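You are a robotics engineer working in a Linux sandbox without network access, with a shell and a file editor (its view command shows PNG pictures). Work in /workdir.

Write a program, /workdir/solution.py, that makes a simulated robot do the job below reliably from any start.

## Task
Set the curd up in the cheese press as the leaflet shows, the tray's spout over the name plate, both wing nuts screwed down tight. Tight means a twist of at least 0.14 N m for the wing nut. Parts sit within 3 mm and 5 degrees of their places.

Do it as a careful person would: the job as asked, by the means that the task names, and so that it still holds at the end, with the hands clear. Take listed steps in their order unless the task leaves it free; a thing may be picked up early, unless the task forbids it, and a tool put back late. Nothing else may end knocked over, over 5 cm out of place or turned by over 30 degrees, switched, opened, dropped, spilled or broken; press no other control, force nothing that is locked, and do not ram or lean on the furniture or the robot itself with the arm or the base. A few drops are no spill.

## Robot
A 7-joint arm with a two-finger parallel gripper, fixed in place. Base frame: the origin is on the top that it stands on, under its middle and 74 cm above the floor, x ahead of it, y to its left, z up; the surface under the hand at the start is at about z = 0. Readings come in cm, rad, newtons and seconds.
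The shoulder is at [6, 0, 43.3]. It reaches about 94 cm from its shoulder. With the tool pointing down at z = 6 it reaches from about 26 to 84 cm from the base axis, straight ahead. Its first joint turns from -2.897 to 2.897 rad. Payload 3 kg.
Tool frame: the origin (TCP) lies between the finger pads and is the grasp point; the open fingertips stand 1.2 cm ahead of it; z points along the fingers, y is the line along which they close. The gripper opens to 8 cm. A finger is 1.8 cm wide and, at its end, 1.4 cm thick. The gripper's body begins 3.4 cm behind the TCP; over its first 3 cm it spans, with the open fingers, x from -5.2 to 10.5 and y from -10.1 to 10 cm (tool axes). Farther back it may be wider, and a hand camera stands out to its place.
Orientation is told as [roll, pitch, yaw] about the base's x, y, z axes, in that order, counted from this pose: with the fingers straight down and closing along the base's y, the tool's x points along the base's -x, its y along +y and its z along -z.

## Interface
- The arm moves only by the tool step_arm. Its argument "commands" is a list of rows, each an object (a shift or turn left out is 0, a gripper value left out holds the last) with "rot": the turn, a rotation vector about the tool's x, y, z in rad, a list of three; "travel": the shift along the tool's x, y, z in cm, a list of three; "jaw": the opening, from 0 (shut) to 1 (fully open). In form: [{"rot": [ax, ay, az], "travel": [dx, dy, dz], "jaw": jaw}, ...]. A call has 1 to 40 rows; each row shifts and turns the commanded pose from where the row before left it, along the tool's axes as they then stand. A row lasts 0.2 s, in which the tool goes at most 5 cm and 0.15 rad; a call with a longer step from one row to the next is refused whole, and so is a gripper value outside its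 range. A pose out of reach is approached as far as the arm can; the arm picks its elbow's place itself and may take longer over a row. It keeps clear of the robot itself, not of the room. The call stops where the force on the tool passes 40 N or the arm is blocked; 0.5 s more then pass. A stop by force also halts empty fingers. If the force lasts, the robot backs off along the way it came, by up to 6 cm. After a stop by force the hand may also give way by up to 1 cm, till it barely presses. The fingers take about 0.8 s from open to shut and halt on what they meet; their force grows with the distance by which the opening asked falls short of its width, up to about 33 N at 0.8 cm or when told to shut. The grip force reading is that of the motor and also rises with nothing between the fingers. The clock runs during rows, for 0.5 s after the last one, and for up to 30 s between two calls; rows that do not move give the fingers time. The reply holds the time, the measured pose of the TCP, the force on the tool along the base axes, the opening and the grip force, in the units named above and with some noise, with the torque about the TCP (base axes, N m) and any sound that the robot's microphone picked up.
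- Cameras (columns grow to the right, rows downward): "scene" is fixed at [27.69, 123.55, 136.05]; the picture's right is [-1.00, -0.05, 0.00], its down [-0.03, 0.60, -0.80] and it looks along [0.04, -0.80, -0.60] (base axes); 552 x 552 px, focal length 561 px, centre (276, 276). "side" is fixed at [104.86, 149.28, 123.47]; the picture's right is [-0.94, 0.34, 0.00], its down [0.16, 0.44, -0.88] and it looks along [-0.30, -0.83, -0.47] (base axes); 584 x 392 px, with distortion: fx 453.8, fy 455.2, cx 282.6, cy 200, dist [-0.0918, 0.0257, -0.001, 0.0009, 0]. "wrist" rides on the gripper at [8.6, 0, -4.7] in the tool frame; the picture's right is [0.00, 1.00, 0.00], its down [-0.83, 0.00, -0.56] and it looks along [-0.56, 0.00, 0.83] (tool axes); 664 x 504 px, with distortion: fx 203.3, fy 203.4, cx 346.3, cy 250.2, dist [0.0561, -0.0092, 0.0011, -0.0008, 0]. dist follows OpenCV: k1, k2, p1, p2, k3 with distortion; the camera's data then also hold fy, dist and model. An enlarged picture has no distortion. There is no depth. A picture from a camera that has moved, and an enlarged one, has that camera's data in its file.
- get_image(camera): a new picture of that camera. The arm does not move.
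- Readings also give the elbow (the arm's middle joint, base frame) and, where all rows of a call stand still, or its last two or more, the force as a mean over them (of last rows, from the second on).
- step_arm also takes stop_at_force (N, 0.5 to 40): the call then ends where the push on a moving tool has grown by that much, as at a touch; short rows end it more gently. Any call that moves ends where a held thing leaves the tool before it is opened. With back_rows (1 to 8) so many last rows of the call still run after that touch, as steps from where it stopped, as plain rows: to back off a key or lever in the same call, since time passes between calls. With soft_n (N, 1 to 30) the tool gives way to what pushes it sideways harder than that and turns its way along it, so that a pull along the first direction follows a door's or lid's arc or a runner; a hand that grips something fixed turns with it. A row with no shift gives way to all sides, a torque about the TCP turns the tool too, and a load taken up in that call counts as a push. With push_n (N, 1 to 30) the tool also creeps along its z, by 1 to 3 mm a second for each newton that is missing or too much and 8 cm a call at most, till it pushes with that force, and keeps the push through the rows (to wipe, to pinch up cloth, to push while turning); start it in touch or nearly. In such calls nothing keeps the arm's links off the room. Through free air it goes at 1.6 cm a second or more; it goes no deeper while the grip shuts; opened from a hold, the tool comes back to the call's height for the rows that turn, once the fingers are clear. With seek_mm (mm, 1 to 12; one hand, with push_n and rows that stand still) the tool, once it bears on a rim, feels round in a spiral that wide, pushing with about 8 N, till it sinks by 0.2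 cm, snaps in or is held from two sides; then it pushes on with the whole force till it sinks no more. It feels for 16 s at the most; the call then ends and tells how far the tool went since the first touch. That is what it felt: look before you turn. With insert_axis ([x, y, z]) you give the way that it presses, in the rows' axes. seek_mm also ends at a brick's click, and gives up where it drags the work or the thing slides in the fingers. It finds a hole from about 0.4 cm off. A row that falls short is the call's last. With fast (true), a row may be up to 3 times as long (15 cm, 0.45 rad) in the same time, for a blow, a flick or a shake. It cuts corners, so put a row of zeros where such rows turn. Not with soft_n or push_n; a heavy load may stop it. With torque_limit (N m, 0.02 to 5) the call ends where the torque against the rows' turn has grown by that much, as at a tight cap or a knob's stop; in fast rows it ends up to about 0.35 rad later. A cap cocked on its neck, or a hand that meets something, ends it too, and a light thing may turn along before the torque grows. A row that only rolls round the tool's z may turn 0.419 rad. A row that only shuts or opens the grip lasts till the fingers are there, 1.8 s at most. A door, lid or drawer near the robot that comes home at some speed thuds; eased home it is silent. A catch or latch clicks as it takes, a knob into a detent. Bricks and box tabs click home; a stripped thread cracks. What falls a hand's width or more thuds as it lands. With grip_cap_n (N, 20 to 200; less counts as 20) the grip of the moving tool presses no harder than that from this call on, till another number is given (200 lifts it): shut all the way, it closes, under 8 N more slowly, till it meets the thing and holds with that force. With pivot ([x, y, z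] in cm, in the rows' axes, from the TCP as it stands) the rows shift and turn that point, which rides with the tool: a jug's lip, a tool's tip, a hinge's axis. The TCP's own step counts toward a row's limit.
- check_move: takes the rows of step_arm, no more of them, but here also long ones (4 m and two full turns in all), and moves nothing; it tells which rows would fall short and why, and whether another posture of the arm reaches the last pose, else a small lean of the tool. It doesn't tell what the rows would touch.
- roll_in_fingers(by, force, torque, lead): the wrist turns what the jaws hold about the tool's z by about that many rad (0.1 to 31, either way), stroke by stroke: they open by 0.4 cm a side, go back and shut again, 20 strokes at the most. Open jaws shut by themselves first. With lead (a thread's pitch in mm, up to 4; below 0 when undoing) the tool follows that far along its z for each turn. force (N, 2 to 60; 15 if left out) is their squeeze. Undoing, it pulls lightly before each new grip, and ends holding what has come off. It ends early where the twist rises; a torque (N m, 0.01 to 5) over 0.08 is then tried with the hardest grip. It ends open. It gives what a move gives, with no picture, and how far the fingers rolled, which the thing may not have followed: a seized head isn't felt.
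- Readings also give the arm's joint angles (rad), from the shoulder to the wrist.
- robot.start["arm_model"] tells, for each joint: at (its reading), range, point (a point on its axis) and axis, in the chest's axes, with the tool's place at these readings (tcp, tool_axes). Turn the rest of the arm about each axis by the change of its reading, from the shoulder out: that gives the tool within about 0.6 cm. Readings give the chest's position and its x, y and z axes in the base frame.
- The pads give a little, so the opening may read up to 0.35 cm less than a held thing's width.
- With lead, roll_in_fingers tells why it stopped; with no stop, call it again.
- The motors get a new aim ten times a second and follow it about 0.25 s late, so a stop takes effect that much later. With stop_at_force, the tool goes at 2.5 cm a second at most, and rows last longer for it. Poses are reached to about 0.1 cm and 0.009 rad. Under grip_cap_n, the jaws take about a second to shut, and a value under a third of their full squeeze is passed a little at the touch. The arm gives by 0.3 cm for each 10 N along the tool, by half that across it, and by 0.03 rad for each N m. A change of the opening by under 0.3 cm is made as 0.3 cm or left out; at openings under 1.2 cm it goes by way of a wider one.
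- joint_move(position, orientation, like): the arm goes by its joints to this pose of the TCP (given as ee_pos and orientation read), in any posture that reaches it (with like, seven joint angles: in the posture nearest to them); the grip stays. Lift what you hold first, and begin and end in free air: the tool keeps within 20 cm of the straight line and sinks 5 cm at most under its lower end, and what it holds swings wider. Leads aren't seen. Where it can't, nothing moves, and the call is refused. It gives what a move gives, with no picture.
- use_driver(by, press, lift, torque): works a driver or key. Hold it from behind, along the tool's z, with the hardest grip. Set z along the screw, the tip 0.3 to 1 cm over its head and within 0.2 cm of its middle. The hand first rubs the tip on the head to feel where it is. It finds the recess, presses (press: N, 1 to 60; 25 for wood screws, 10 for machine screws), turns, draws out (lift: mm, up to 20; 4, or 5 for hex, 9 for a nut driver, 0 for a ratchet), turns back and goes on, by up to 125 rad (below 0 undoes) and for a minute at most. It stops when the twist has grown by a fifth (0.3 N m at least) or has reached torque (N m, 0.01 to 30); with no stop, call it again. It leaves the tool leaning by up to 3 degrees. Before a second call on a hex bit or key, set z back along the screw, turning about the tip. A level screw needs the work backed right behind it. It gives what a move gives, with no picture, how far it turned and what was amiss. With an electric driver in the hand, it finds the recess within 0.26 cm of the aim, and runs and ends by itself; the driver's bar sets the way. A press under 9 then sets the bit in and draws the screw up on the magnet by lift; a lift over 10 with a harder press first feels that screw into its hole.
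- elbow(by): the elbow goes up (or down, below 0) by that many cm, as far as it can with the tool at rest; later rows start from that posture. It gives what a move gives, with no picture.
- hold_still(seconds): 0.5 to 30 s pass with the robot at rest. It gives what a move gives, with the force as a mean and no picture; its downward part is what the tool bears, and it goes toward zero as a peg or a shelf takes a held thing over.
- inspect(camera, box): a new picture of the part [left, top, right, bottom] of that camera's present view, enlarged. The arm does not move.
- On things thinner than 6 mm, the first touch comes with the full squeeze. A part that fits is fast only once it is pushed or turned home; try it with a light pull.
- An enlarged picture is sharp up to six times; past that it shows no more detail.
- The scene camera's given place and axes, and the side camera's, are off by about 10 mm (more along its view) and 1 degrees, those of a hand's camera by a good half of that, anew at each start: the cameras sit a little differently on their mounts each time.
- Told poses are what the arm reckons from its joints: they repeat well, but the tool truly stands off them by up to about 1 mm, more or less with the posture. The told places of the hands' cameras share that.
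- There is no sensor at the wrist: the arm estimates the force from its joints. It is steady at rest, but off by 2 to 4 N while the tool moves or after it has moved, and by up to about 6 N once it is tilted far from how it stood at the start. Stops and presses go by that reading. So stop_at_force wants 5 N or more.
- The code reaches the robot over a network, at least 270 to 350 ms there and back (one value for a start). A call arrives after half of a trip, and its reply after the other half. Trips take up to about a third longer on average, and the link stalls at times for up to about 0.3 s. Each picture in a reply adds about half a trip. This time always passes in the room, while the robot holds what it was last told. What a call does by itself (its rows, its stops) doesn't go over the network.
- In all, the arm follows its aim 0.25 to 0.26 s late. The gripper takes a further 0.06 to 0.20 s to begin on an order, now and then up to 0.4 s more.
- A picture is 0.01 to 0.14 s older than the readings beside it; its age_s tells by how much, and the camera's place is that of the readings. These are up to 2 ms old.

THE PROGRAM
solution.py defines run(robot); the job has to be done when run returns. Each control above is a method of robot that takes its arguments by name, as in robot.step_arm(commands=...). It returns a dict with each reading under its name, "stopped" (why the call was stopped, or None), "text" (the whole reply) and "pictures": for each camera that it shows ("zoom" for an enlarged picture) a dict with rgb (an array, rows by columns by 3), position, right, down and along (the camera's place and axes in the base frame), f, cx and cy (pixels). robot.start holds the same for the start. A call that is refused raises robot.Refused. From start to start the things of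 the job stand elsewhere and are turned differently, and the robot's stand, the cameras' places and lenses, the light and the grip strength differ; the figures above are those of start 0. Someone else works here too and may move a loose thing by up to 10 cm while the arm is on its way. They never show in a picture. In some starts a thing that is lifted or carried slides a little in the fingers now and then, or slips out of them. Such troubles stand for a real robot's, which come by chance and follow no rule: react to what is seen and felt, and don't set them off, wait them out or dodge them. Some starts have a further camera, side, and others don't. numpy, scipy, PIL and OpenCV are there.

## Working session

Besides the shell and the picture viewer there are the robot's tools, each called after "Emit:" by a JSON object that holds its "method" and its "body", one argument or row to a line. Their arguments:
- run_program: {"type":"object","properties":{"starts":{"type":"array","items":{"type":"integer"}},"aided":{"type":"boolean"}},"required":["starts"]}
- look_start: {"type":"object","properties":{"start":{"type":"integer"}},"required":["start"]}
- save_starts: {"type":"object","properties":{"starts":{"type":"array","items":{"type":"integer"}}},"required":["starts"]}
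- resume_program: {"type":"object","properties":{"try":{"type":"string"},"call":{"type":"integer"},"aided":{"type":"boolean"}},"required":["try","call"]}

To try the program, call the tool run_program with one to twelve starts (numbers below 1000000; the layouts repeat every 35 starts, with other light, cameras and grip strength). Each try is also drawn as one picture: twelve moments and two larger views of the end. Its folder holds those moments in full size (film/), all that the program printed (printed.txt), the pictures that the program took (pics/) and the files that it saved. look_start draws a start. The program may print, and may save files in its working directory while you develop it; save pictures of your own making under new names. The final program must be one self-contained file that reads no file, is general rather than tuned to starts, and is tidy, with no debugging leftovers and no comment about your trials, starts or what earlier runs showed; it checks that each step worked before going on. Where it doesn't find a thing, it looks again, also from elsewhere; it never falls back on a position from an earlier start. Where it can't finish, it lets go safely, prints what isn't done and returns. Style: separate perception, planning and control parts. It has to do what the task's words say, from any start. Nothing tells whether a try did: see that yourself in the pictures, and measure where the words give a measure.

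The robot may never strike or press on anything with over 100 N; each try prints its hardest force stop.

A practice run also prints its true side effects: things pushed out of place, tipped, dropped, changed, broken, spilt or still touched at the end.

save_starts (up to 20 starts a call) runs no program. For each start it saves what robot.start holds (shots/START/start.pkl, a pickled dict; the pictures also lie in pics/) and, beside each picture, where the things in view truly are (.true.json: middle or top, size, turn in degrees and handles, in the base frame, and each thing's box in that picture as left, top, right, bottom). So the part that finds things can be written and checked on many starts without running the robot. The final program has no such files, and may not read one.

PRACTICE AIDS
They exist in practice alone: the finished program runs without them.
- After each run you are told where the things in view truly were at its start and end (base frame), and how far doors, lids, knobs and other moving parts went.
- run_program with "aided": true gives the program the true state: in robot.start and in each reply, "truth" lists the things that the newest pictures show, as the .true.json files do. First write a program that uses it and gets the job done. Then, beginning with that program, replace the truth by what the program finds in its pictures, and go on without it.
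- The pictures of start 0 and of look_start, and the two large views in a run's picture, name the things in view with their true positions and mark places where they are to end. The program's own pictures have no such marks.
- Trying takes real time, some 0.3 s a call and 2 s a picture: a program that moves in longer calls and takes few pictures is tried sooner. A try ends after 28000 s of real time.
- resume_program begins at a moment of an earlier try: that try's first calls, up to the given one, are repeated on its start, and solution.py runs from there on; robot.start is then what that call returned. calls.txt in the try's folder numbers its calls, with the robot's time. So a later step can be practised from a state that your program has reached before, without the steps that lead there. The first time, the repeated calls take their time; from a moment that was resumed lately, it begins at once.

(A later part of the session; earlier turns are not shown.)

```bash
cd /workdir && cat src/a_geometry* src/b_shapes* 
```

```text
"""Sets the curd up in the cheese press as the leaflet shows.

Lengths are in cm and angles in rad. The file has five parts: geometry, the shapes
of the things, perception, planning and control.
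"""
import collections
import copy
import dataclasses
import functools
import itertools

import cv2
import numpy as np
from scipy import ndimage
from scipy.spatial import ConvexHull
from scipy.spatial.transform import Rotation

# ======================================================================================
# Geometry
# ======================================================================================

X, Y, Z = np.eye(3)
DEG = np.pi / 180
FINGERS_DOWN = np.diag([-1.0, 1.0, -1.0])


def unit(v):
    v = np.asarray(v, float)
    return v / np.maximum(np.linalg.norm(v, axis=-1, keepdims=True), 1e-12)


def turn(rotvec):
    return cv2.Rodrigues(np.asarray(rotvec, float))[0]


def rotvec(matrix):
    return Rotation.from_matrix(matrix).as_rotvec()


def angle(a, b):
    return float(np.arctan2(np.linalg.norm(np.cross(a, b)), np.dot(a, b)))


def swing(a, b):
    """The smallest rotation that takes direction a to direction b."""
    axis = np.cross(a, b)
    if np.linalg.norm(axis) < 1e-9:
        axis = np.cross(a, X if abs(a[0]) < 0.9 else Y)
    return turn(unit(axis) * angle(a, b))


def heading(R):
    return np.arctan2(R[1, 0], R[0, 0])


def tool_axes(yaw, tilt=0.0):
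    """Fingers down, turned by yaw, then tilted about the line along which they close.

    A positive tilt raises the hand's camera.
    """
    return turn(Z * yaw) @ FINGERS_DOWN @ turn(Y * tilt)


def yaws(count, whole=2 * np.pi):
    return np.array([turn(Z * whole * k / count) for k in range(count)])


class Pose:
    def __init__(self, p=(0.0, 0.0, 0.0), R=None):
        self.p = np.array(p, float)
        self.R = np.eye(3) if R is None else np.array(R, float)

    def __matmul__(self, other):
        return Pose(self.p + self.R @ other.p, self.R @ other.R)

    def __call__(self, points):
        return np.asarray(points, float) @ self.R.T + self.p

    def local(self, points):
        return (np.asarray(points, float) - self.p) @ self.R

    def inv(self):
        return Pose(-self.p @ self.R, self.R.T)

    def shifted(self, by):
        return Pose(self.p + by, self.R)

    def nudged(self, twist):
        """Shifted by twist[:3] and turned about its own origin by twist[3:] (outer axes)."""
        return Pose(self.p + twist[:3], turn(twist[3:]) @ self.R)

    def twist_from(self, other):
        return np.r_[self.p - other.p, rotvec(self.R @ other.R.T)]

    def towards(self, other, share):
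        return self.nudged(share * other.twist_from(self))

    @property
    def axis(self):
        return self.R[:, 2]


class Tube:
    """An upright cylinder, with a bore if one is given."""

    def __init__(self, radius, bottom, top, bore=0.0, at=(0.0, 0.0)):
        self.radius, self.bottom, self.top, self.bore = radius, bottom, top, bore
        self.at = np.array(at, float)
        a = np.linspace(0, 2 * np.pi, 24, endpoint=False)
        rim = self.at + radius * np.c_[np.cos(a), np.sin(a)]
        self.corners = np.vstack([np.c_[rim, np.full(len(a), z)] for z in (bottom, top)])

    def distance(self, points):
        r = np.linalg.norm(points[..., :2] - self.at, axis=-1)
        side = np.maximum(r - self.radius, self.bore - r) if self.bore else r - self.radius
        end = np.maximum(points[..., 2] - self.top, self.bottom - points[..., 2])
        outside = np.hypot(np.maximum(side, 0), np.maximum(end, 0))
        return outside + np.minimum(np.maximum(side, end), 0)

    def entry(self, points, ray, skin):
        """How many lengths of each ray lie between its point and the solid under its skin."""
        dz = np.where(np.abs(ray[:, 2]) < 1e-9, 1e-9, ray[:, 2])
        t0, t1 = (self.bottom + skin - points[:, 2]) / dz, (self.top - skin - points[:, 2]) / dz
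        enter, leave = self._crossing(points, ray, self.radius - skin)
        enter = np.maximum(np.maximum(enter, np.minimum(t0, t1)), 0)
        leave = np.minimum(leave, np.maximum(t0, t1))
        if self.bore:
            bore_in, bore_out = self._crossing(points, ray, self.bore + skin)
            enter = np.where((bore_in <= enter) & (enter < bore_out), bore_out, enter)
        return np.where(enter < leave, enter, np.inf)

    def _crossing(self, points, ray, radius):
        q = points[:, :2] - self.at
        a = (ray[:, :2] ** 2).sum(1) + 1e-12
        b = (q * ray[:, :2]).sum(1)
        root = np.sqrt(np.maximum(b * b - a * ((q ** 2).sum(1) - radius ** 2), 0))
        return (-b - root) / a, (-b + root) / a


class Hull:
    """The convex body spanned by some corners."""

    def __init__(self, corners):
        self.corners = np.array(corners, float)
        self.planes = np.unique(ConvexHull(self.corners).equations.round(6), axis=0)

    def distance(self, points):
        return (points @ self.planes[:, :3].T + self.planes[:, 3]).max(-1)

    def entry(self, points, ray, skin):
        height = points @ self.planes[:, :3].T + self.planes[:, 3] + skin
        rate = ray @ self.planes[:, :3].T
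        rate = np.where(np.abs(rate) < 1e-9, 1e-9, rate)
        t = -height / rate
        enter = np.maximum(np.where(rate < 0, t, 0).max(1), 0)
        return np.where(enter < np.where(rate > 0, t, np.inf).min(1), enter, np.inf)


def box(xs, ys, zs):
    return Hull(list(itertools.product(xs, ys, zs)))


def loop(corners):
    return list(zip(corners, list(corners[1:]) + [corners[0]]))


def rectangle(half_x, half_y, z):
    return loop([(-half_x, -half_y, z), (half_x, -half_y, z),
                 (half_x, half_y, z), (-half_x, half_y, z)])


def surface_points(solids, spacing):
    points = []
    for solid in solids:
        hull = ConvexHull(solid.corners)
        for a, b, c in hull.points[hull.simplices]:
            n = int(np.ceil(max(np.linalg.norm(e) for e in (b - a, c - b, a - c)) / spacing))
            i, j = np.triu_indices(n + 1)
            points.append(a + np.outer(i / n, b - a) + np.outer(1 - j / n, c - a))
    points = np.vstack(points)
    points = points[np.unique((points / spacing).round(), axis=0, return_index=True)[1]]
    return np.vstack([points] + [solid.corners for solid in solids])


class Shape:
    """A thing's solid pieces, and the edges by which a picture shows it.

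    lines are pairs of ends; rings are (radius, z, x, y); walls are upright cylinders
    (radius, bottom, top, x, y), whose outline depends on where they are seen from.
    A coil has no steady edges, and is known by the outline of its colour alone.
    The edges of a soft thing may lie as far as play off their places.
    """

    def __init__(self, solids, lines=(), rings=(), walls=(), step=0.2, coil=False, play=0.0):
        self.solids, self.step, self.coil, self.play = solids, step, coil, play
        points, tangents = [np.zeros((0, 3))], [np.zeros((0, 3))]
        for a, b in np.array(lines, float).reshape(-1, 2, 3):
            shares = self._shares(np.linalg.norm(b - a))
            points.append(a + shares[:, None] * (b - a))
            tangents.append(np.tile(unit(b - a), (len(shares), 1)))
        for radius, z, x, y in rings:
            a = 2 * np.pi * self._shares(2 * np.pi * radius, least=12)
            points.append(np.c_[x + radius * np.cos(a), y + radius * np.sin(a), z + 0 * a])
            tangents.append(np.c_[-np.sin(a), np.cos(a), 0 * a])
        self.points, self.tangents = np.vstack(points), np.vstack(tangents)
        self.walls = np.array([(x, y, bottom + share * (top - bottom), radius, side)
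                               for radius, bottom, top, x, y in walls for side in (-1, 1)
                               for share in self._shares(top - bottom)]).reshape(-1, 5)
        self.corners = np.vstack([s.corners for s in solids])
        self.middle = (self.corners.min(0) + self.corners.max(0)) / 2
        self.reach = np.linalg.norm(self.corners - self.middle, axis=1).max()

    def _shares(self, length, least=1):
        count = max(least, int(round(length / self.step)))
        return (np.arange(count) + 0.5) / count

    def distance(self, points):
        return np.min([s.distance(points) for s in self.solids], axis=0)

    def entry(self, points, rays, skin=0.015):
        return np.min([s.entry(points, rays, skin) for s in self.solids], axis=0)

    def filling(self):
        """Points spread through the solids."""
        low, high = self.corners.min(0), self.corners.max(0)
        points = np.random.default_rng(0).uniform(low, high, (2000, 3))
        return points[self.distance(points) < -0.08][:40]

    def skin(self):
        """Points spread over the solids."""
        return surface_points(self.solids, 0.8)

    def edges(self, eyes, every=1):
        """For each eye: points along the edges, their directions, and which of them it sees."""
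        walls, count = self.walls[::every], len(eyes)
        toward = eyes[:, None, :2] - walls[:, :2]
        a = np.arctan2(toward[..., 1], toward[..., 0]) + walls[:, 4] * np.arccos(np.minimum(
            walls[:, 3] / np.maximum(np.linalg.norm(toward, axis=-1), 1e-6), 1))
        outline = walls[:, :3] + walls[:, 3:4] * np.stack([np.cos(a), np.sin(a), 0 * a], -1)
        points = np.concatenate([np.tile(self.points[::every], (count, 1, 1)), outline], 1)
        tangents = np.vstack([self.tangents[::every], np.tile(Z, (len(walls), 1))])
        flat, rays = points.reshape(-1, 3), (eyes[:, None] - points).reshape(-1, 3)
        seen = self.entry(flat, rays) > 1
        if self.coil:
            seen &= self.entry(flat, -rays) > 1
        return points, tangents, seen.reshape(count, -1)


class Squashed(Shape):
    """A soft shape, narrowed along its y to some share of its width."""

    def __init__(self, whole, share):
        self.__dict__.update(whole.__dict__)
        self.whole, self.scale, self.play = whole, np.array([1, share, 1]), whole.play / 2

    def distance(self, points):
        return self.whole.distance(points / self.scale)

    def entry(self, points, rays, skin=0.015):
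        return self.whole.entry(points / self.scale, rays / self.scale, skin)

    def edges(self, eyes, every=1):
        points, tangents, seen = self.whole.edges(eyes / self.scale, every)
        return points * self.scale, tangents * self.scale, seen


class Body:
    """A shape at a pose."""

    def __init__(self, shape, pose):
        self.shape, self.pose = shape, pose

    @property
    def middle(self):
        return self.pose(self.shape.middle)

    def distance(self, points):
        return self.shape.distance(self.pose.local(points))

    def hides(self, points, eye, skin=-0.03):
        points = self.pose.local(points)
        return self.shape.entry(points, self.pose.local(eye) - points, skin) < 1

    @property
    def corners(self):
        return self.pose(self.shape.corners)

    def placed(self, pose):
        body = copy.copy(self)
        body.pose = pose
        return body

    def turned(self, rotation):
        """The body turned about its middle (outer axes)."""
        R = rotation @ self.pose.R
        return self.placed(Pose(self.middle - R @ self.shape.middle, R))


class Relief:
    """How high things stand over the table, as a grid round a centre."""

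    CELL, HALF = 0.125, (480, 420)

    def __init__(self, centre):
        self.centre = centre
        self.heights = np.zeros((2 * self.HALF[0], 2 * self.HALF[1]), np.float32)

    def with_bodies(self, bodies, heights=0.0):
        relief = Relief(self.centre)
        np.maximum(self.heights, heights, out=relief.heights)
        for body in bodies:
            for solid in body.shape.solids:
                corners = body.pose(solid.corners)
                cells = self.cells(corners)
                low, high = np.maximum(cells.min(0) - 1, 0), cells.max(0) + 2
                window = relief.heights[low[0]:high[0], low[1]:high[1]]
                above = self.places(np.argwhere(np.ones(window.shape)) + low, 60.0)
                down = np.tile(-body.pose.R[2], (len(above), 1))
                top = 60.0 - solid.entry(body.pose.local(above), down, 0.0)
                np.maximum(window, top.reshape(window.shape), out=window)
        return relief

    def cells(self, points):
        cells = self.centre.local(points)[..., :2] / self.CELL + self.HALF
        return np.clip(cells, 0, np.array(self.heights.shape) - 1).astype(np.int32)

    def places(self, cells, z):
        local = (cells + 0.5 - self.HALF) * self.CELL
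        return self.centre(np.concatenate([local, np.full_like(local[..., :1], z)], -1))

    def under(self, points):
        cells = self.cells(points)
        return self.heights[cells[..., 0], cells[..., 1]]

    def landing(self, origin, ray, over):
        """Where a downward ray first comes within over of the top."""
        points = origin + np.arange(4, 150, 0.2)[:, None] * ray
        return points[np.argmax(points[:, 2] - over <= self.under(points))]

    def widened(self):
        """(margin, heights) with everything grown sideways by rising margins."""
        levels, heights = [(0.0, self.heights)], self.heights
        for step in range(1, 13):
            kernel = cv2.MORPH_RECT if step % 2 else cv2.MORPH_CROSS
            heights = cv2.dilate(heights, cv2.getStructuringElement(kernel, (3, 3)))
            if step in (1, 2, 4, 7, 12):
                levels.append((step * self.CELL, heights))
        return levels

    def gaps(self, points):
        """For sets of points, the least height over each widened top."""
        index = self.cells(points) @ np.array([self.heights.shape[1], 1], np.int32)
        return [(points[..., 2] - heights.take(index)).min(-1) for _, heights in self.widened]

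    def clearance(self, points):
        """How far sets of points keep from everything. Room underneath counts double."""
        margins = [margin for margin, _ in self.widened]
        least = [np.maximum(margin, 2 * gap)
                 for margin, gap in zip([-np.inf] + margins, self.gaps(points))]
        return np.minimum(np.min(least, axis=0), margins[-1])

# ======================================================================================
# The shapes of the things. A part's origin is the middle of its underside, z its axis.
# The press's origin is on the table under its middle, x toward a post, the name plate
# at -y.
# ======================================================================================

SIDES = (-1, 1)
BOARD_TOP, BED_TOP, RAIL_TOP = 1.2, 3.6, 2.0
POST_X, POST_RADIUS, POST_TOP, THREAD_FOOT = 8.5, 0.395, 18.3, 15.4
THREAD_PITCH = 0.125


def round_part(radius, height, bore=0.0, mouth=0.0, step=0.1):
    rings = [(r, z, 0, 0) for r in (radius, mouth) if r for z in (0, height)]
    return Shape([Tube(radius, 0, height, bore)], rings=rings,
                 walls=[(radius, 0, height, 0, 0)], step=step)


def tray_shapes():
    """The whole tray, and the tray as its spout alone shows it."""
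    out, inner, high, gap, lip, end, low, floor = 5.0, 4.72, 2.18, 0.79, 1.1, 7.4, 1.7, 0.45
    solids = [box((-out, out), (-out, out), (0, floor)), box((-out, out), (inner, out), (0, high)),
              Tube(4.2, 0, 0.78, 3.85), box((-lip, lip), (-end, -out), (0, floor))]
    spout, walls = [((-gap, -end, floor), (gap, -end, floor))], []
    for s in SIDES:
        solids += [box((s * inner, s * out), (-out, out), (0, high)),
                   box((s * gap, s * out), (-out, -inner), (0, high)),
                   box((s * gap, s * lip), (-end, -out), (0, low))]
        spout += [((s * w, -out, z), (s * w, -end, z))
                  for w, z in ((gap, low), (lip, low), (gap, floor))]
        for w in (out, inner):
            walls += [((0, w, high), (s * w, w, high)), ((s * w, w, high), (s * w, -w, high)),
                      ((s * w, -w, high), (s * gap, -w, high))]
    rings = [(3.76, 0.64, 0, 0), (3.92, 0.8, 0, 0), (4.24, 0.8, 0, 0)]
    return Shape(solids, walls + spout, rings, step=0.25), Shape(solids, spout, step=0.12)


def crossbar_shape():
    half, high, boss = 1.2, 1.4, 1.4
    solids = [box((-7.6, 7.6), (-half, half), (0.05, high - 0.05))]
    solids += [Tube(boss, 0, high, 0.46, (s * POST_X, 0)) for s in SIDES]
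    lines = [((-7.6, s * half, z), (7.6, s * half, z)) for s in SIDES for z in (0.07, high - 0.07)]
    rings = [(r, z, s * POST_X, 0) for s in SIDES for r in (boss, 0.54) for z in (0, high)]
    return Shape(solids, lines, rings, [(boss, 0, high, s * POST_X, 0) for s in SIDES])


def wing_nut_shape():
    radius, high, half = 0.825, 1.2, 0.178
    wing = [(0.7, 0.2), (1.5, 0.5), (2.1, 1.4), (2.0, 2.1), (1.3, 2.1), (0.7, 1.25)]
    solids, lines = [Tube(radius, 0, high, 0.42)], []
    for s in SIDES:
        solids.append(Hull([(s * x, t * half, z) for x, z in wing for t in SIDES]))
        lines += [((s * a[0], t * half, a[1]), (s * b[0], t * half, b[1]))
                  for a, b in zip(wing, wing[1:]) for t in SIDES]
        lines += [((s * x, -half, z), (s * x, half, z)) for x, z in wing[1:5]]
    rings = [(r, z, 0, 0) for r in (radius, 0.48) for z in (0, high)]
    return Shape(solids, lines, rings, [(radius, 0, high, 0, 0)], step=0.08)


def press_shape():
    out, inner, rim = 5.7, 5.07, 4.11
    solids = [box((-11, 11), (-6.5, 6.5), (BOARD_TOP, BED_TOP - 0.1))]
    for s in SIDES:
        solids += [box((-out, out), (s * inner, s * out), (BED_TOP - 0.1, rim - 0.1)),
                   box((s * inner, s * out), (-out, out), (BED_TOP - 0.1, rim - 0.1)),
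                   Tube(POST_RADIUS, BED_TOP, POST_TOP - 0.1, at=(s * POST_X, 0)),
                   Tube(0.95, BED_TOP, BED_TOP + 0.8, at=(s * POST_X, 0))]
    lines = (rectangle(out, out, rim) + rectangle(5.27, 5.27, rim) + rectangle(out, out, BED_TOP)
             + rectangle(inner, inner, BED_TOP) + rectangle(10.92, 6.42, BED_TOP - 0.08))
    walls = [(POST_RADIUS, BED_TOP + 1.2, POST_TOP - 0.2, s * POST_X, 0) for s in SIDES]
    rings = [(POST_RADIUS, THREAD_FOOT, s * POST_X, 0) for s in SIDES]
    return Shape(solids, lines, rings, walls, step=0.3)


def post_tips(xs):
    return Shape([Tube(POST_RADIUS, -9, -0.13, at=(x, 0)) for x in xs],
                 rings=[(0.29, 0, x, 0) for x in xs],
                 walls=[(POST_RADIUS, -1.3, -0.2, x, 0) for x in xs], step=0.05)


def board_shape():
    solids = [box((-34, 34), (-18, 14), (0, BOARD_TOP)),
              box((14.5, 26.5), (0, 2), (BOARD_TOP, RAIL_TOP))]
    solids += [Tube(0.36, BOARD_TOP, 2.5, at=(x, 9)) for x in (16, 22)]
    corners = [(-33.95, -17.95), (33.95, -17.95), (33.95, 13.95), (-33.95, 13.95)]
    return Shape(solids, loop([(x, y, BOARD_TOP) for x, y in corners]), step=1.0)


def leaflet_shape():
    """A card that leans back from its foot, the middle of which is the origin."""
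    face = [(-21, 0, 0), (21, 0, 0), (21, 9.6, 26.5), (-21, 9.6, 26.5)]
    return Shape([Hull(face + [(-21, 19.3, 0), (21, 19.3, 0)])], loop(face), step=1.0)


TRAY, SPOUT = tray_shapes()
CURD = Shape([Tube(2.9, 0.3, 4.5), Tube(2.6, 0, 4.8)], walls=[(2.9, 0.3, 4.5, 0, 0)],
             rings=[(2.9, 0.3, 0, 0), (2.9, 4.5, 0, 0), (2.59, 4.8, 0, 0)], play=0.25)
MOULD = round_part(3.695, 6.6, bore=3.22, mouth=3.35, step=0.25)
FOLLOWER = Shape([Tube(3.08, 0.17, 1.0), Tube(2.9, 0, 1.0), Tube(0.8, 1.0, 3.1)],
                 rings=[(3.08, 0.17, 0, 0), (3.08, 1.0, 0, 0), (0.8, 1.0, 0, 0), (0.6, 3.2, 0, 0)],
                 walls=[(3.08, 0.17, 1.0, 0, 0), (0.8, 1.0, 3.0, 0, 0)], step=0.15)
BLOCK = round_part(1.895, 2.8, bore=0.86, mouth=0.93)
CROSSBAR = crossbar_shape()
SPRING = Shape([Tube(0.79, 0.1, 2.7), Tube(0.68, 0, 2.8)], walls=[(0.79, 0.2, 2.6, 0, 0)],
               rings=[(0.79, 0.07, 0, 0), (0.79, 2.73, 0, 0)], step=0.08, coil=True)
WASHER = round_part(1.2, 0.5, bore=0.44, mouth=0.53, step=0.08)
WING_NUT = wing_nut_shape()
PRESS = press_shape()
POST_TIP, POST_PAIR = post_tips([0]), post_tips([-POST_X, POST_X])
BOARD = board_shape()
LEAFLET = leaflet_shape()
ROBOT_STAND = Shape([box((-30, 14.7), (-13.1, 21.7), (6.4, 10)), Tube(8.5, 10, 50, at=(6, 0))])

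FINGERTIP_Z, FULL_OPENING, PAD_MIDDLE = 1.2, 8.0, (0.0, 0.0, 0.35)


def finger_solids(opening):
    solids = []
    for s in SIDES:
        y = s * opening / 2
        pad = [(x, y + s * d, z) for d in (0, 1.4) for w, z in ((0.89, -0.47), (0.89, 0.95),
                                                                 (0.65, FINGERTIP_Z))
               for x in (-w, w)]
        shank = [(x, y + s * d, z) for w, ds, z in ((0.89, (0.8, 1.4), -0.45),
                                                    (1.05, (1.9, 2.6), -2.3))
                 for x in (-w, w) for d in ds]
        root = box((-1.05, 1.05), (y + s * 1.2, y + s * 2.6), (-3.5, -2.3))
        solids += [Hull(pad), Hull(shank), root]
    return solids


def hand_solids():
    lens = Pose([8.85, 0, -6.35], turn(Y * -34 * DEG))
    return [Hull([(x, y, z) for w, z in ((1.9, -3.4), (2.4, -10.5))
                  for x in (-w, w) for y in (-10.2, 10.2)]
                 + [(x, y, -10.5) for x in (-3.1, 3.1) for y in (-7, 7)]),
            box((-5.25, -2.0), (-1.75, 1.75), (-8.1, -4.4)),
            Hull(lens(list(itertools.product((-1.25, 1.25), repeat=3)))),
            Hull([(x, y, z + d) for x, z in ((2.5, -10), (8, -7))
                  for y in (-0.6, 0.6) for d in (-0.7, 0.7)]),
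            Tube(3.3, -10.5, -8.8), Tube(4.6, -27, -10.3),
            box((-3.1, 3.1), (-10, 10), (-15.5, -10.3))]


@functools.lru_cache(maxsize=None)
def hand_shape(opening):
    return Shape(finger_solids(opening) + hand_solids()[:2])


def open_fingers_shape(sides):
    """The edges that the hand's camera sees of the fully open fingers."""
    edges = [((0.849, 0.963, -0.38), (0.839, 0.968, 0.95)), ((0.8, 0.823, -0.489), (-0.9, 0.821, -0.49)),
             ((0.847, 1.461, -0.39), (0.832, 1.457, 0.95)), ((0.695, 0.15, 1.178), (0.72, 1.25, 1.174)),
             ((-0.935, 0.1, -0.434), (-0.941, 0.72, -0.447)), ((0.826, 0.1, -0.439), (0.834, 0.75, -0.447)),
             ((-0.951, 0.855, -0.565), (-1.056, 1.574, -1.809)),
             ((0.848, 1.566, -0.444), (1.004, 2.231, -1.683)),
             ((0.865, 0.851, -0.56), (0.953, 1.588, -1.807))]
    cores = [box((-0.7, 0.7), (s * 4.1, s * 5.3), (-0.3, 1.0)) for s in sides]
    return Shape(cores, [(np.array(e) + 4 * Y) * (1, s, 1) for e in edges for s in sides], step=0.06)
```

```bash
cd /workdir && cat src/b_z_kinds* src/e_arm*
```

```text
def attitudes(*sets):
    """Rotations from sets of (headings, over how many degrees, tilt about x)."""
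    return np.vstack([yaws(count, whole * DEG) @ turn(X * tilt * DEG)
                      for count, whole, tilt in sets])


@dataclasses.dataclass(eq=False)
class Grip:
    """A way to hold a part: the tool's pose on it, the width held and a cost to rank it by.

    A final grip will do for setting the part into the press; others only for laying it anew.
    The fingers come to the part wider open than it is by a margin.
    """
    tool: Pose
    width: float
    cost: float
    final: bool
    margin: float = 1.3

    @property
    def opening(self):
        return min(self.width + self.margin, FULL_OPENING)

    @property
    def release(self):
        return min(self.width + 1.0, FULL_OPENING)


def grips(point, heading, width, tilts, depths, cost=0.0, final=True, roll=0, margin=1.3):
    """Grips that have a point of the part between the pads, depths ahead of the TCP."""
    return [Grip(Pose(np.array(point) - depth * R[:, 2], R), width,
                 cost + 0.5 * (tilt * DEG) ** 2 + 1.2 * (depth - 0.3) ** 2, final, margin)
            for tilt in tilts for depth in depths
            for R in [tool_axes(heading * DEG, tilt * DEG) @ turn(X * roll * DEG)]]


@dataclasses.dataclass(eq=False)
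class Kind:
    """What is known of a sort of part.

    colours: (mean, spread) of log red over green, log blue over green and log brightness,
        all against the grey board.
    attitudes: how it may lie.
    seat: the height of its underside in the finished press.
    entry: the height at which its guide begins.
    proud: how far over its seat a touch may stop it, once it is in its guide.
    seeks_below: up to how far over its seat it may be pressed to feel for the way in.
    circles: radii by which it shows where its colour does not.
    turns: how many times a turn about its axis gives the same shape; 0 if it is round.
    reversible: its two ends are alike.
    usual_lean: how far (degrees) from upright it is likely to be found.
    settles: the lean (degrees) at which it may be let go on the board.
    drop: how far over its seat it may be let go.
    soft: it takes no hard grip.
    """
    name: str
    shape: Shape
    colours: list
    attitudes: np.ndarray
    grips: list
    seat: float
    entry: float
    proud: float = 0.6
    seeks_below: float = np.inf
    circles: tuple = ()
    turns: int = 0
    reversible: bool = True
    usual_lean: float = 135.0
    settles: float = 0.0
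    drop: float = 0.0
    soft: bool = False


class Part(Body):
    def __init__(self, kind, pose):
        super().__init__(kind.shape, pose)
        self.kind = kind


UPRIGHT, LYING = (1, 360, 0), (16, 180, 90)
LEANING = (UPRIGHT, (8, 360, 11), (12, 360, 22))
ALL_TILTS = range(-90, 91, 15)
STEEL = ((0.03, 0.03, 0.1), (0.09, 0.09, 0.7))
YELLOW = [((0.2, -0.8, 0.1), (0.13, 0.3, 0.7))]
GREEN = [((-0.27, -0.14, 0.0), (0.11, 0.12, 0.6))]
PAPER = [((0.05, -0.03, 0.65), (0.06, 0.07, 0.35))]


def tray_grips():
    wall = 4.86
    places = [(x, wall, 0) for x in (0, -2.4, 2.4)] + [(x, -wall, 0) for x in (-2.6, 2.6)]
    places += [(s * wall, y, 90) for s in SIDES for y in (0, -3.2, 3.2)]
    return [grip for x, y, heading in places for flip in (0, 180)
            for grip in grips((x, y, 1.5), heading + flip, 0.27, (-20, -10, 0, 10, 20),
                              (0.55, 0.75), 0.1 * min(abs(x), abs(y)))]


def crossbar_grips():
    found = []
    for x, margin in itertools.product((0, 1.5, 3, -1.5, -3), (1.3, 0.7)):
        found += grips((x, 0, 0.8), 0, 2.4, (-10, 0, 10, 20), (0.4, 0.65, 0.9),
                       0.1 * x ** 2 + 1.3 - margin, margin=margin)
    for x, side, margin in itertools.product((2, 4, 6, POST_X), SIDES, (1.3, 0.7)):
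        found += grips((side * x, 0, 0.8), 0, 2.8 if x == POST_X else 2.4, (-45, -25, 0, 30, 45),
                       (0.45, 0.7, 0.9), 0.07 * x ** 2 + 1.3 - margin, False, margin=margin)
    for x, roll in itertools.product((0, 2, -2), (-24, -12, 12, 24)):
        found += grips((x, 0, 0.7), 0, 2.65, (0,), (0.5, 0.7, 0.9), abs(roll) / 30, False, roll)
    # Beside the board's edge, one fingertip stays over the board and one goes down to the table.
    for x, side, roll in itertools.product((0, 3, -3, 5.5, -5.5), SIDES, (11.5, 13)):
        found += grips((x, 0, 0.09 + 3.0 * np.sin(roll * DEG)), 0, 2.45, (0,), (FINGERTIP_Z,),
                       0.07 * x ** 2 + roll / 6, False, side * roll, 0.7)
    return found


def wing_nut_grips():
    by_wings = [grip for skew in (0, -7, 7)
                for grip in grips((0, 0, 1.55), 90 + skew, 4.2, range(-165, 166, 5),
                                  (0.25, 0.45, 0.65), abs(skew) / 30, final=False)]
    return grips((0, 0, 0.7), 0, 1.65, (-10, 0, 10), (0.7, 0.85)) + by_wings


TRAY_KIND = Kind(
    "tray", TRAY, [STEEL], attitudes((72, 360, 0)), tray_grips(),
    seat=3.7, entry=4.11, proud=0.35, circles=(3.8, 4.2), turns=1, reversible=False)
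CURD_KIND = Kind(
    "curd", CURD, [((0.06, -0.12, 0.7), (0.05, 0.06, 0.3))], attitudes(*LEANING, LYING),
    grips((0, 0, 3.0), 0, 5.8, ALL_TILTS, (0.3,))
    + grips((0, 0, 3.6), 0, 5.8, ALL_TILTS, (0.3,), 0.2),
    seat=4.1, entry=4.4, proud=0.7, seeks_below=0.0, usual_lean=40, settles=15, soft=True)
MOULD_KIND = Kind(
    "mould", MOULD, [((0.05, -0.01, 0.5), (0.07, 0.06, 0.35))], attitudes(*LEANING, LYING),
    grips((0, 0, 5.0), 0, 7.39, ALL_TILTS, (0.3,))
    + grips((0, 0, 5.7), 0, 7.39, ALL_TILTS, (0.3,), 0.2),
    seat=4.1, entry=8.9, proud=0.25, seeks_below=1.0, usual_lean=40, settles=15)
FOLLOWER_KIND = Kind(
    "follower", FOLLOWER, [((0.27, -0.31, 0.12), (0.07, 0.08, 0.3))],
    attitudes(*LEANING, (16, 360, 137)),
    grips((0, 0, 2.1), 0, 1.6, range(-30, 31, 10), (0.4, 0.6, 0.8))
    + grips((0, 0, 0.55), 0, 6.16, range(-180, 180, 15), (0.0, 0.6), 0.5, final=False),
    seat=8.9, entry=10.7, reversible=False, usual_lean=40, settles=60, drop=0.5)
BLOCK_KIND = Kind(
    "block", BLOCK, [((0.27, -0.14, -0.5), (0.07, 0.08, 0.3))], attitudes(*LEANING, LYING),
    grips((0, 0, 1.9), 0, 3.79, ALL_TILTS, (0.3, 0.6))
    + grips((0, 0, 1.4), 0, 3.79, ALL_TILTS, (0.3,), 0.1),
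    seat=9.9, entry=12.1, settles=20, drop=1.0)
CROSSBAR_KIND = Kind(
    "crossbar", CROSSBAR,
    [((-0.27, -0.12, -0.1), (0.1, 0.08, 0.4)), ((-0.06, -0.02, 0.55), (0.05, 0.06, 0.25))],
    attitudes((60, 180, 0), (120, 360, 28)), crossbar_grips(),
    seat=12.7, entry=POST_TOP, seeks_below=4.0, turns=2, settles=20)
SPRING_KIND = Kind(
    "spring", SPRING, [((0.95, -0.17, -0.6), (0.3, 0.15, 0.6))], attitudes(UPRIGHT, LYING),
    grips((0, 0, 1.9), 0, 1.6, ALL_TILTS, (0.3, 0.55, 0.75))
    + grips((0, 0, 1.4), 0, 1.6, ALL_TILTS, (0.3, 0.55, 0.75), 0.1),
    seat=14.1, entry=POST_TOP, settles=12, drop=1.0)
WASHER_KIND = Kind(
    "washer", WASHER, [STEEL], attitudes(UPRIGHT),
    grips((0, 0, 0.25), 0, 2.4, (-10, 0, 10), (0.45, 0.65, 0.85, 1.05)),
    seat=16.9, entry=POST_TOP, circles=(0.5, 1.2), drop=0.5)
NUT_KIND = Kind(
    "wing nut", WING_NUT, [((0.28, -0.85, -0.35), (0.1, 0.22, 0.6))],
    attitudes((12, 180, 0), (12, 180, 180), (24, 360, 90), (24, 360, 65), (24, 360, 115)),
    wing_nut_grips(),
    seat=POST_TOP - 0.2, entry=POST_TOP, proud=0.45, turns=2, reversible=False, settles=24)

Step = collections.namedtuple("Step", "kind side")
LEAFLET_STEPS = (
    [Step(kind, 0) for kind in (TRAY_KIND, CURD_KIND, MOULD_KIND, FOLLOWER_KIND, BLOCK_KIND,
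                                CROSSBAR_KIND)]
    + [Step(kind, side) for kind in (SPRING_KIND, WASHER_KIND, NUT_KIND) for side in SIDES])
NUT_STEPS = LEAFLET_STEPS[-2:]


# ======================================================================================
# Planning: what the arm reaches and which way it goes
# ======================================================================================

FLANGE_BACK, WRIST_OFFSET, LINK_RADIUS = 20.7, 8.8, 6.2
WRIST_SPAN, FULL_STRETCH = (27.0, 69.0), 71.3


def spin(axes, angles):
    """Rotation matrices about one axis for many angles."""
    k = np.cross(np.eye(3), axes)
    return (np.eye(3) + np.sin(angles)[:, None, None] * k
            + (1 - np.cos(angles))[:, None, None] * (k @ k))


class Kinematics:
    def __init__(self, start):
        model = start["arm_model"]
        chest = Pose(start["chest position"], np.array(start["chest axes"]).T)
        self.zero = np.array(model["at"])
        self.low, self.high = np.array(model["range"]).T
        self.points = chest(model["point"])
        self.axes = unit(np.array(model["axis"]) @ chest.R.T)
        self.tool = chest @ Pose(model["tcp"], np.array(model["tool_axes"]).T)
        self.shoulder = self.points[0]

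    def forward(self, joints):
        """For rows of joint angles: joint points, joint axes, tool places and tool axes."""
        R, t = np.tile(np.eye(3), (len(joints), 1, 1)), np.zeros((len(joints), 3))
        points, axes = [], []
        for i, (point, axis) in enumerate(zip(self.points, self.axes)):
            points.append(R @ point + t)
            axes.append(R @ axis)
            R = R @ spin(axis, joints[:, i] - self.zero[i])
            t = points[-1] - R @ point
        return np.stack(points, 1), np.stack(axes, 1), R @ self.tool.p + t, R @ self.tool.R

    def polar(self, pose):
        """A tool pose as azimuth, radius, height, roll and two angles of lean."""
        x, y = pose.p[:2] - self.shoulder[:2]
        azimuth = np.arctan2(y, x)
        relative = turn(-Z * azimuth) @ pose.R @ FINGERS_DOWN
        lean = swing(Z, relative[:, 2])
        roll = (rotvec(lean.T @ relative)[2] + 135 * DEG) % (2 * np.pi) - 135 * DEG
        return np.r_[azimuth, np.hypot(x, y), pose.p[2], roll, rotvec(lean)[:2]]

    def from_polar(self, polar):
        azimuth, radius, height, roll = polar[:4]
        radial = turn(Z * azimuth)
        return Pose(np.r_[self.shoulder[:2] + radius * radial[:2, 0], height],
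                    radial @ turn(np.r_[polar[4:], 0]) @ turn(Z * roll) @ FINGERS_DOWN)

    def wrist_span(self, pose):
        """How far from the shoulder the wrist stands, with the elbow up."""
        flange = pose.p - FLANGE_BACK * pose.axis - self.shoulder
        inward = -unit(np.r_[flange[:2], 0]) - 0.3 * Z * (pose.axis[:2] @ unit(flange[:2]))
        return np.linalg.norm(flange + WRIST_OFFSET * unit(inward - pose.axis * (inward @ pose.axis)))

    def within_span(self, pose, least, most):
        """The pose, moved toward or away from the shoulder till the arm reaches it."""
        outward = unit(np.r_[pose.p[:2] - self.shoulder[:2], 0])
        for _ in range(60):
            span = self.wrist_span(pose)
            if least <= span <= most:
                break
            pose = pose.shifted(outward * (0.4 if span < least else -0.4))
        return pose

    def solve(self, poses):
        """Joint angles with the elbow as high as the limits allow, and each one's strain.

        The strain is 0 for an easy pose, about 1 for an awkward one, infinite out of reach.
        """
        places, frames = np.array([p.p for p in poses]), np.array([p.R for p in poses])
        polar = np.array([self.polar(p) for p in poses])
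        joints = np.tile([0, 0.3, 0, 2.1, 0, 0.75, 0], (len(poses), 1))
        joints[:, 0], joints[:, 6] = polar[:, 0], -polar[:, 3]
        scale = np.r_[np.ones(3), np.full(3, 25.0)]
        for step in range(30):
            joints = np.clip(joints, self.low + 0.03, self.high - 0.03)
            points, axes, tcp, R = self.forward(joints)
            miss = scale * np.c_[places - tcp, rotvec(frames @ R.transpose(0, 2, 1))]
            J = (scale * np.concatenate([np.cross(axes, tcp[:, None] - points), axes], 2))
            inverse = J @ np.linalg.inv(J.transpose(0, 2, 1) @ J + 2.0 * np.eye(6))
            wish = self._crowding(joints) * -1.5
            wish[:, 2] -= 0.3 * joints[:, 2]
            wish *= step < 22
            change = wish + np.einsum("nij,nj->ni", inverse, miss - np.einsum("nij,ni->nj", J, wish))
            joints = joints + change / np.maximum(1, np.abs(change).max(1, keepdims=True) / 0.4)
        strain = (np.abs(joints[:, 2] * np.sin(joints[:, 1])) + 0.3 * np.abs(joints[:, 2])
                  + 6 * (self._crowding(joints) ** 2).sum(1)
                  + 3 * np.maximum(joints[:, 3] - 2.8, 0) + 2 * np.maximum(1.0 - joints[:, 3], 0))
        strain[(np.linalg.norm(miss, axis=1) > 0.15) | (joints[:, 3] < 0.68)] = np.inf
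        return joints, strain

    def _crowding(self, joints):
        crowding = (np.maximum(joints - (self.high - 0.45), 0)
                    + np.minimum(joints - (self.low + 0.45), 0))
        crowding[:, 3] = 0
        return crowding

    def sweep(self, start, end):
        """The tool's poses while the joints turn evenly from start to end."""
        _, _, places, frames = self.forward(np.linspace(start, end, 12))
        return [Pose(p, R) for p, R in zip(places, frames)]

    def elbow_height(self, joints):
        return self.forward(joints[None])[0][0, 3, 2]

    def link_balls(self, joints):
        """Centres of balls, LINK_RADIUS wide, that cover the forearm and wrist."""
        points, axes, _, _ = self.forward(joints)
        elbow, wrist, side = points[:, 3], points[:, 5], axes[:, 5]
        balls = [wrist + s * (elbow - wrist) + d * side
                 for s in (0, 0.15, 0.3, 0.5, 0.75, 1) for d in (0, 6.5 * (s < 0.6))]
        return np.stack(balls, 1)


def straight(start, end, step=1.0, turn_step=0.1):
    """Poses along the straight way from start (left out) to end."""
    twist = end.twist_from(start)
    count = int(np.ceil(max(np.linalg.norm(twist[:3]) / step,
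                            np.linalg.norm(twist[3:]) / turn_step, 1e-6)))
    return [start.nudged(twist * (i + 1) / count) for i in range(count)]


def arched(kinematics, start, end, height, step=3.5, turn_step=0.12):
    """Poses that rise from start to a height, go round the shoulder and sink to end."""
    rise = start.shifted(Z * max(0.0, height - start.p[2]))
    sink = end.shifted(Z * max(0.0, height - end.p[2]))
    a, b = kinematics.polar(rise), kinematics.polar(sink)
    count = int(np.ceil(max(np.linalg.norm((b - a)[:3] * (max(a[1], b[1]), 1, 1)) / step,
                            (abs((b - a)[[0, 3]].sum()) + np.linalg.norm((b - a)[4:])) / turn_step,
                            1e-6)))
    poses = (straight(start, rise, step)
             + [kinematics.from_polar(a + (b - a) * (i + 1) / count) for i in range(count)]
             + straight(sink, end, step))
    spans = kinematics.wrist_span(start), kinematics.wrist_span(end)
    limited = []
    for pose in poses[:-1]:
        room = [0.3 * np.linalg.norm(pose.p - p.p) for p in (start, end)]
        least = min(WRIST_SPAN[0], spans[0] + room[0], spans[1] + room[1])
        most = max(WRIST_SPAN[1], spans[0] - room[0], spans[1] - room[1])
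        limited.append(kinematics.within_span(pose, least - 0.1, most + 0.1))
    return limited + [end]
```

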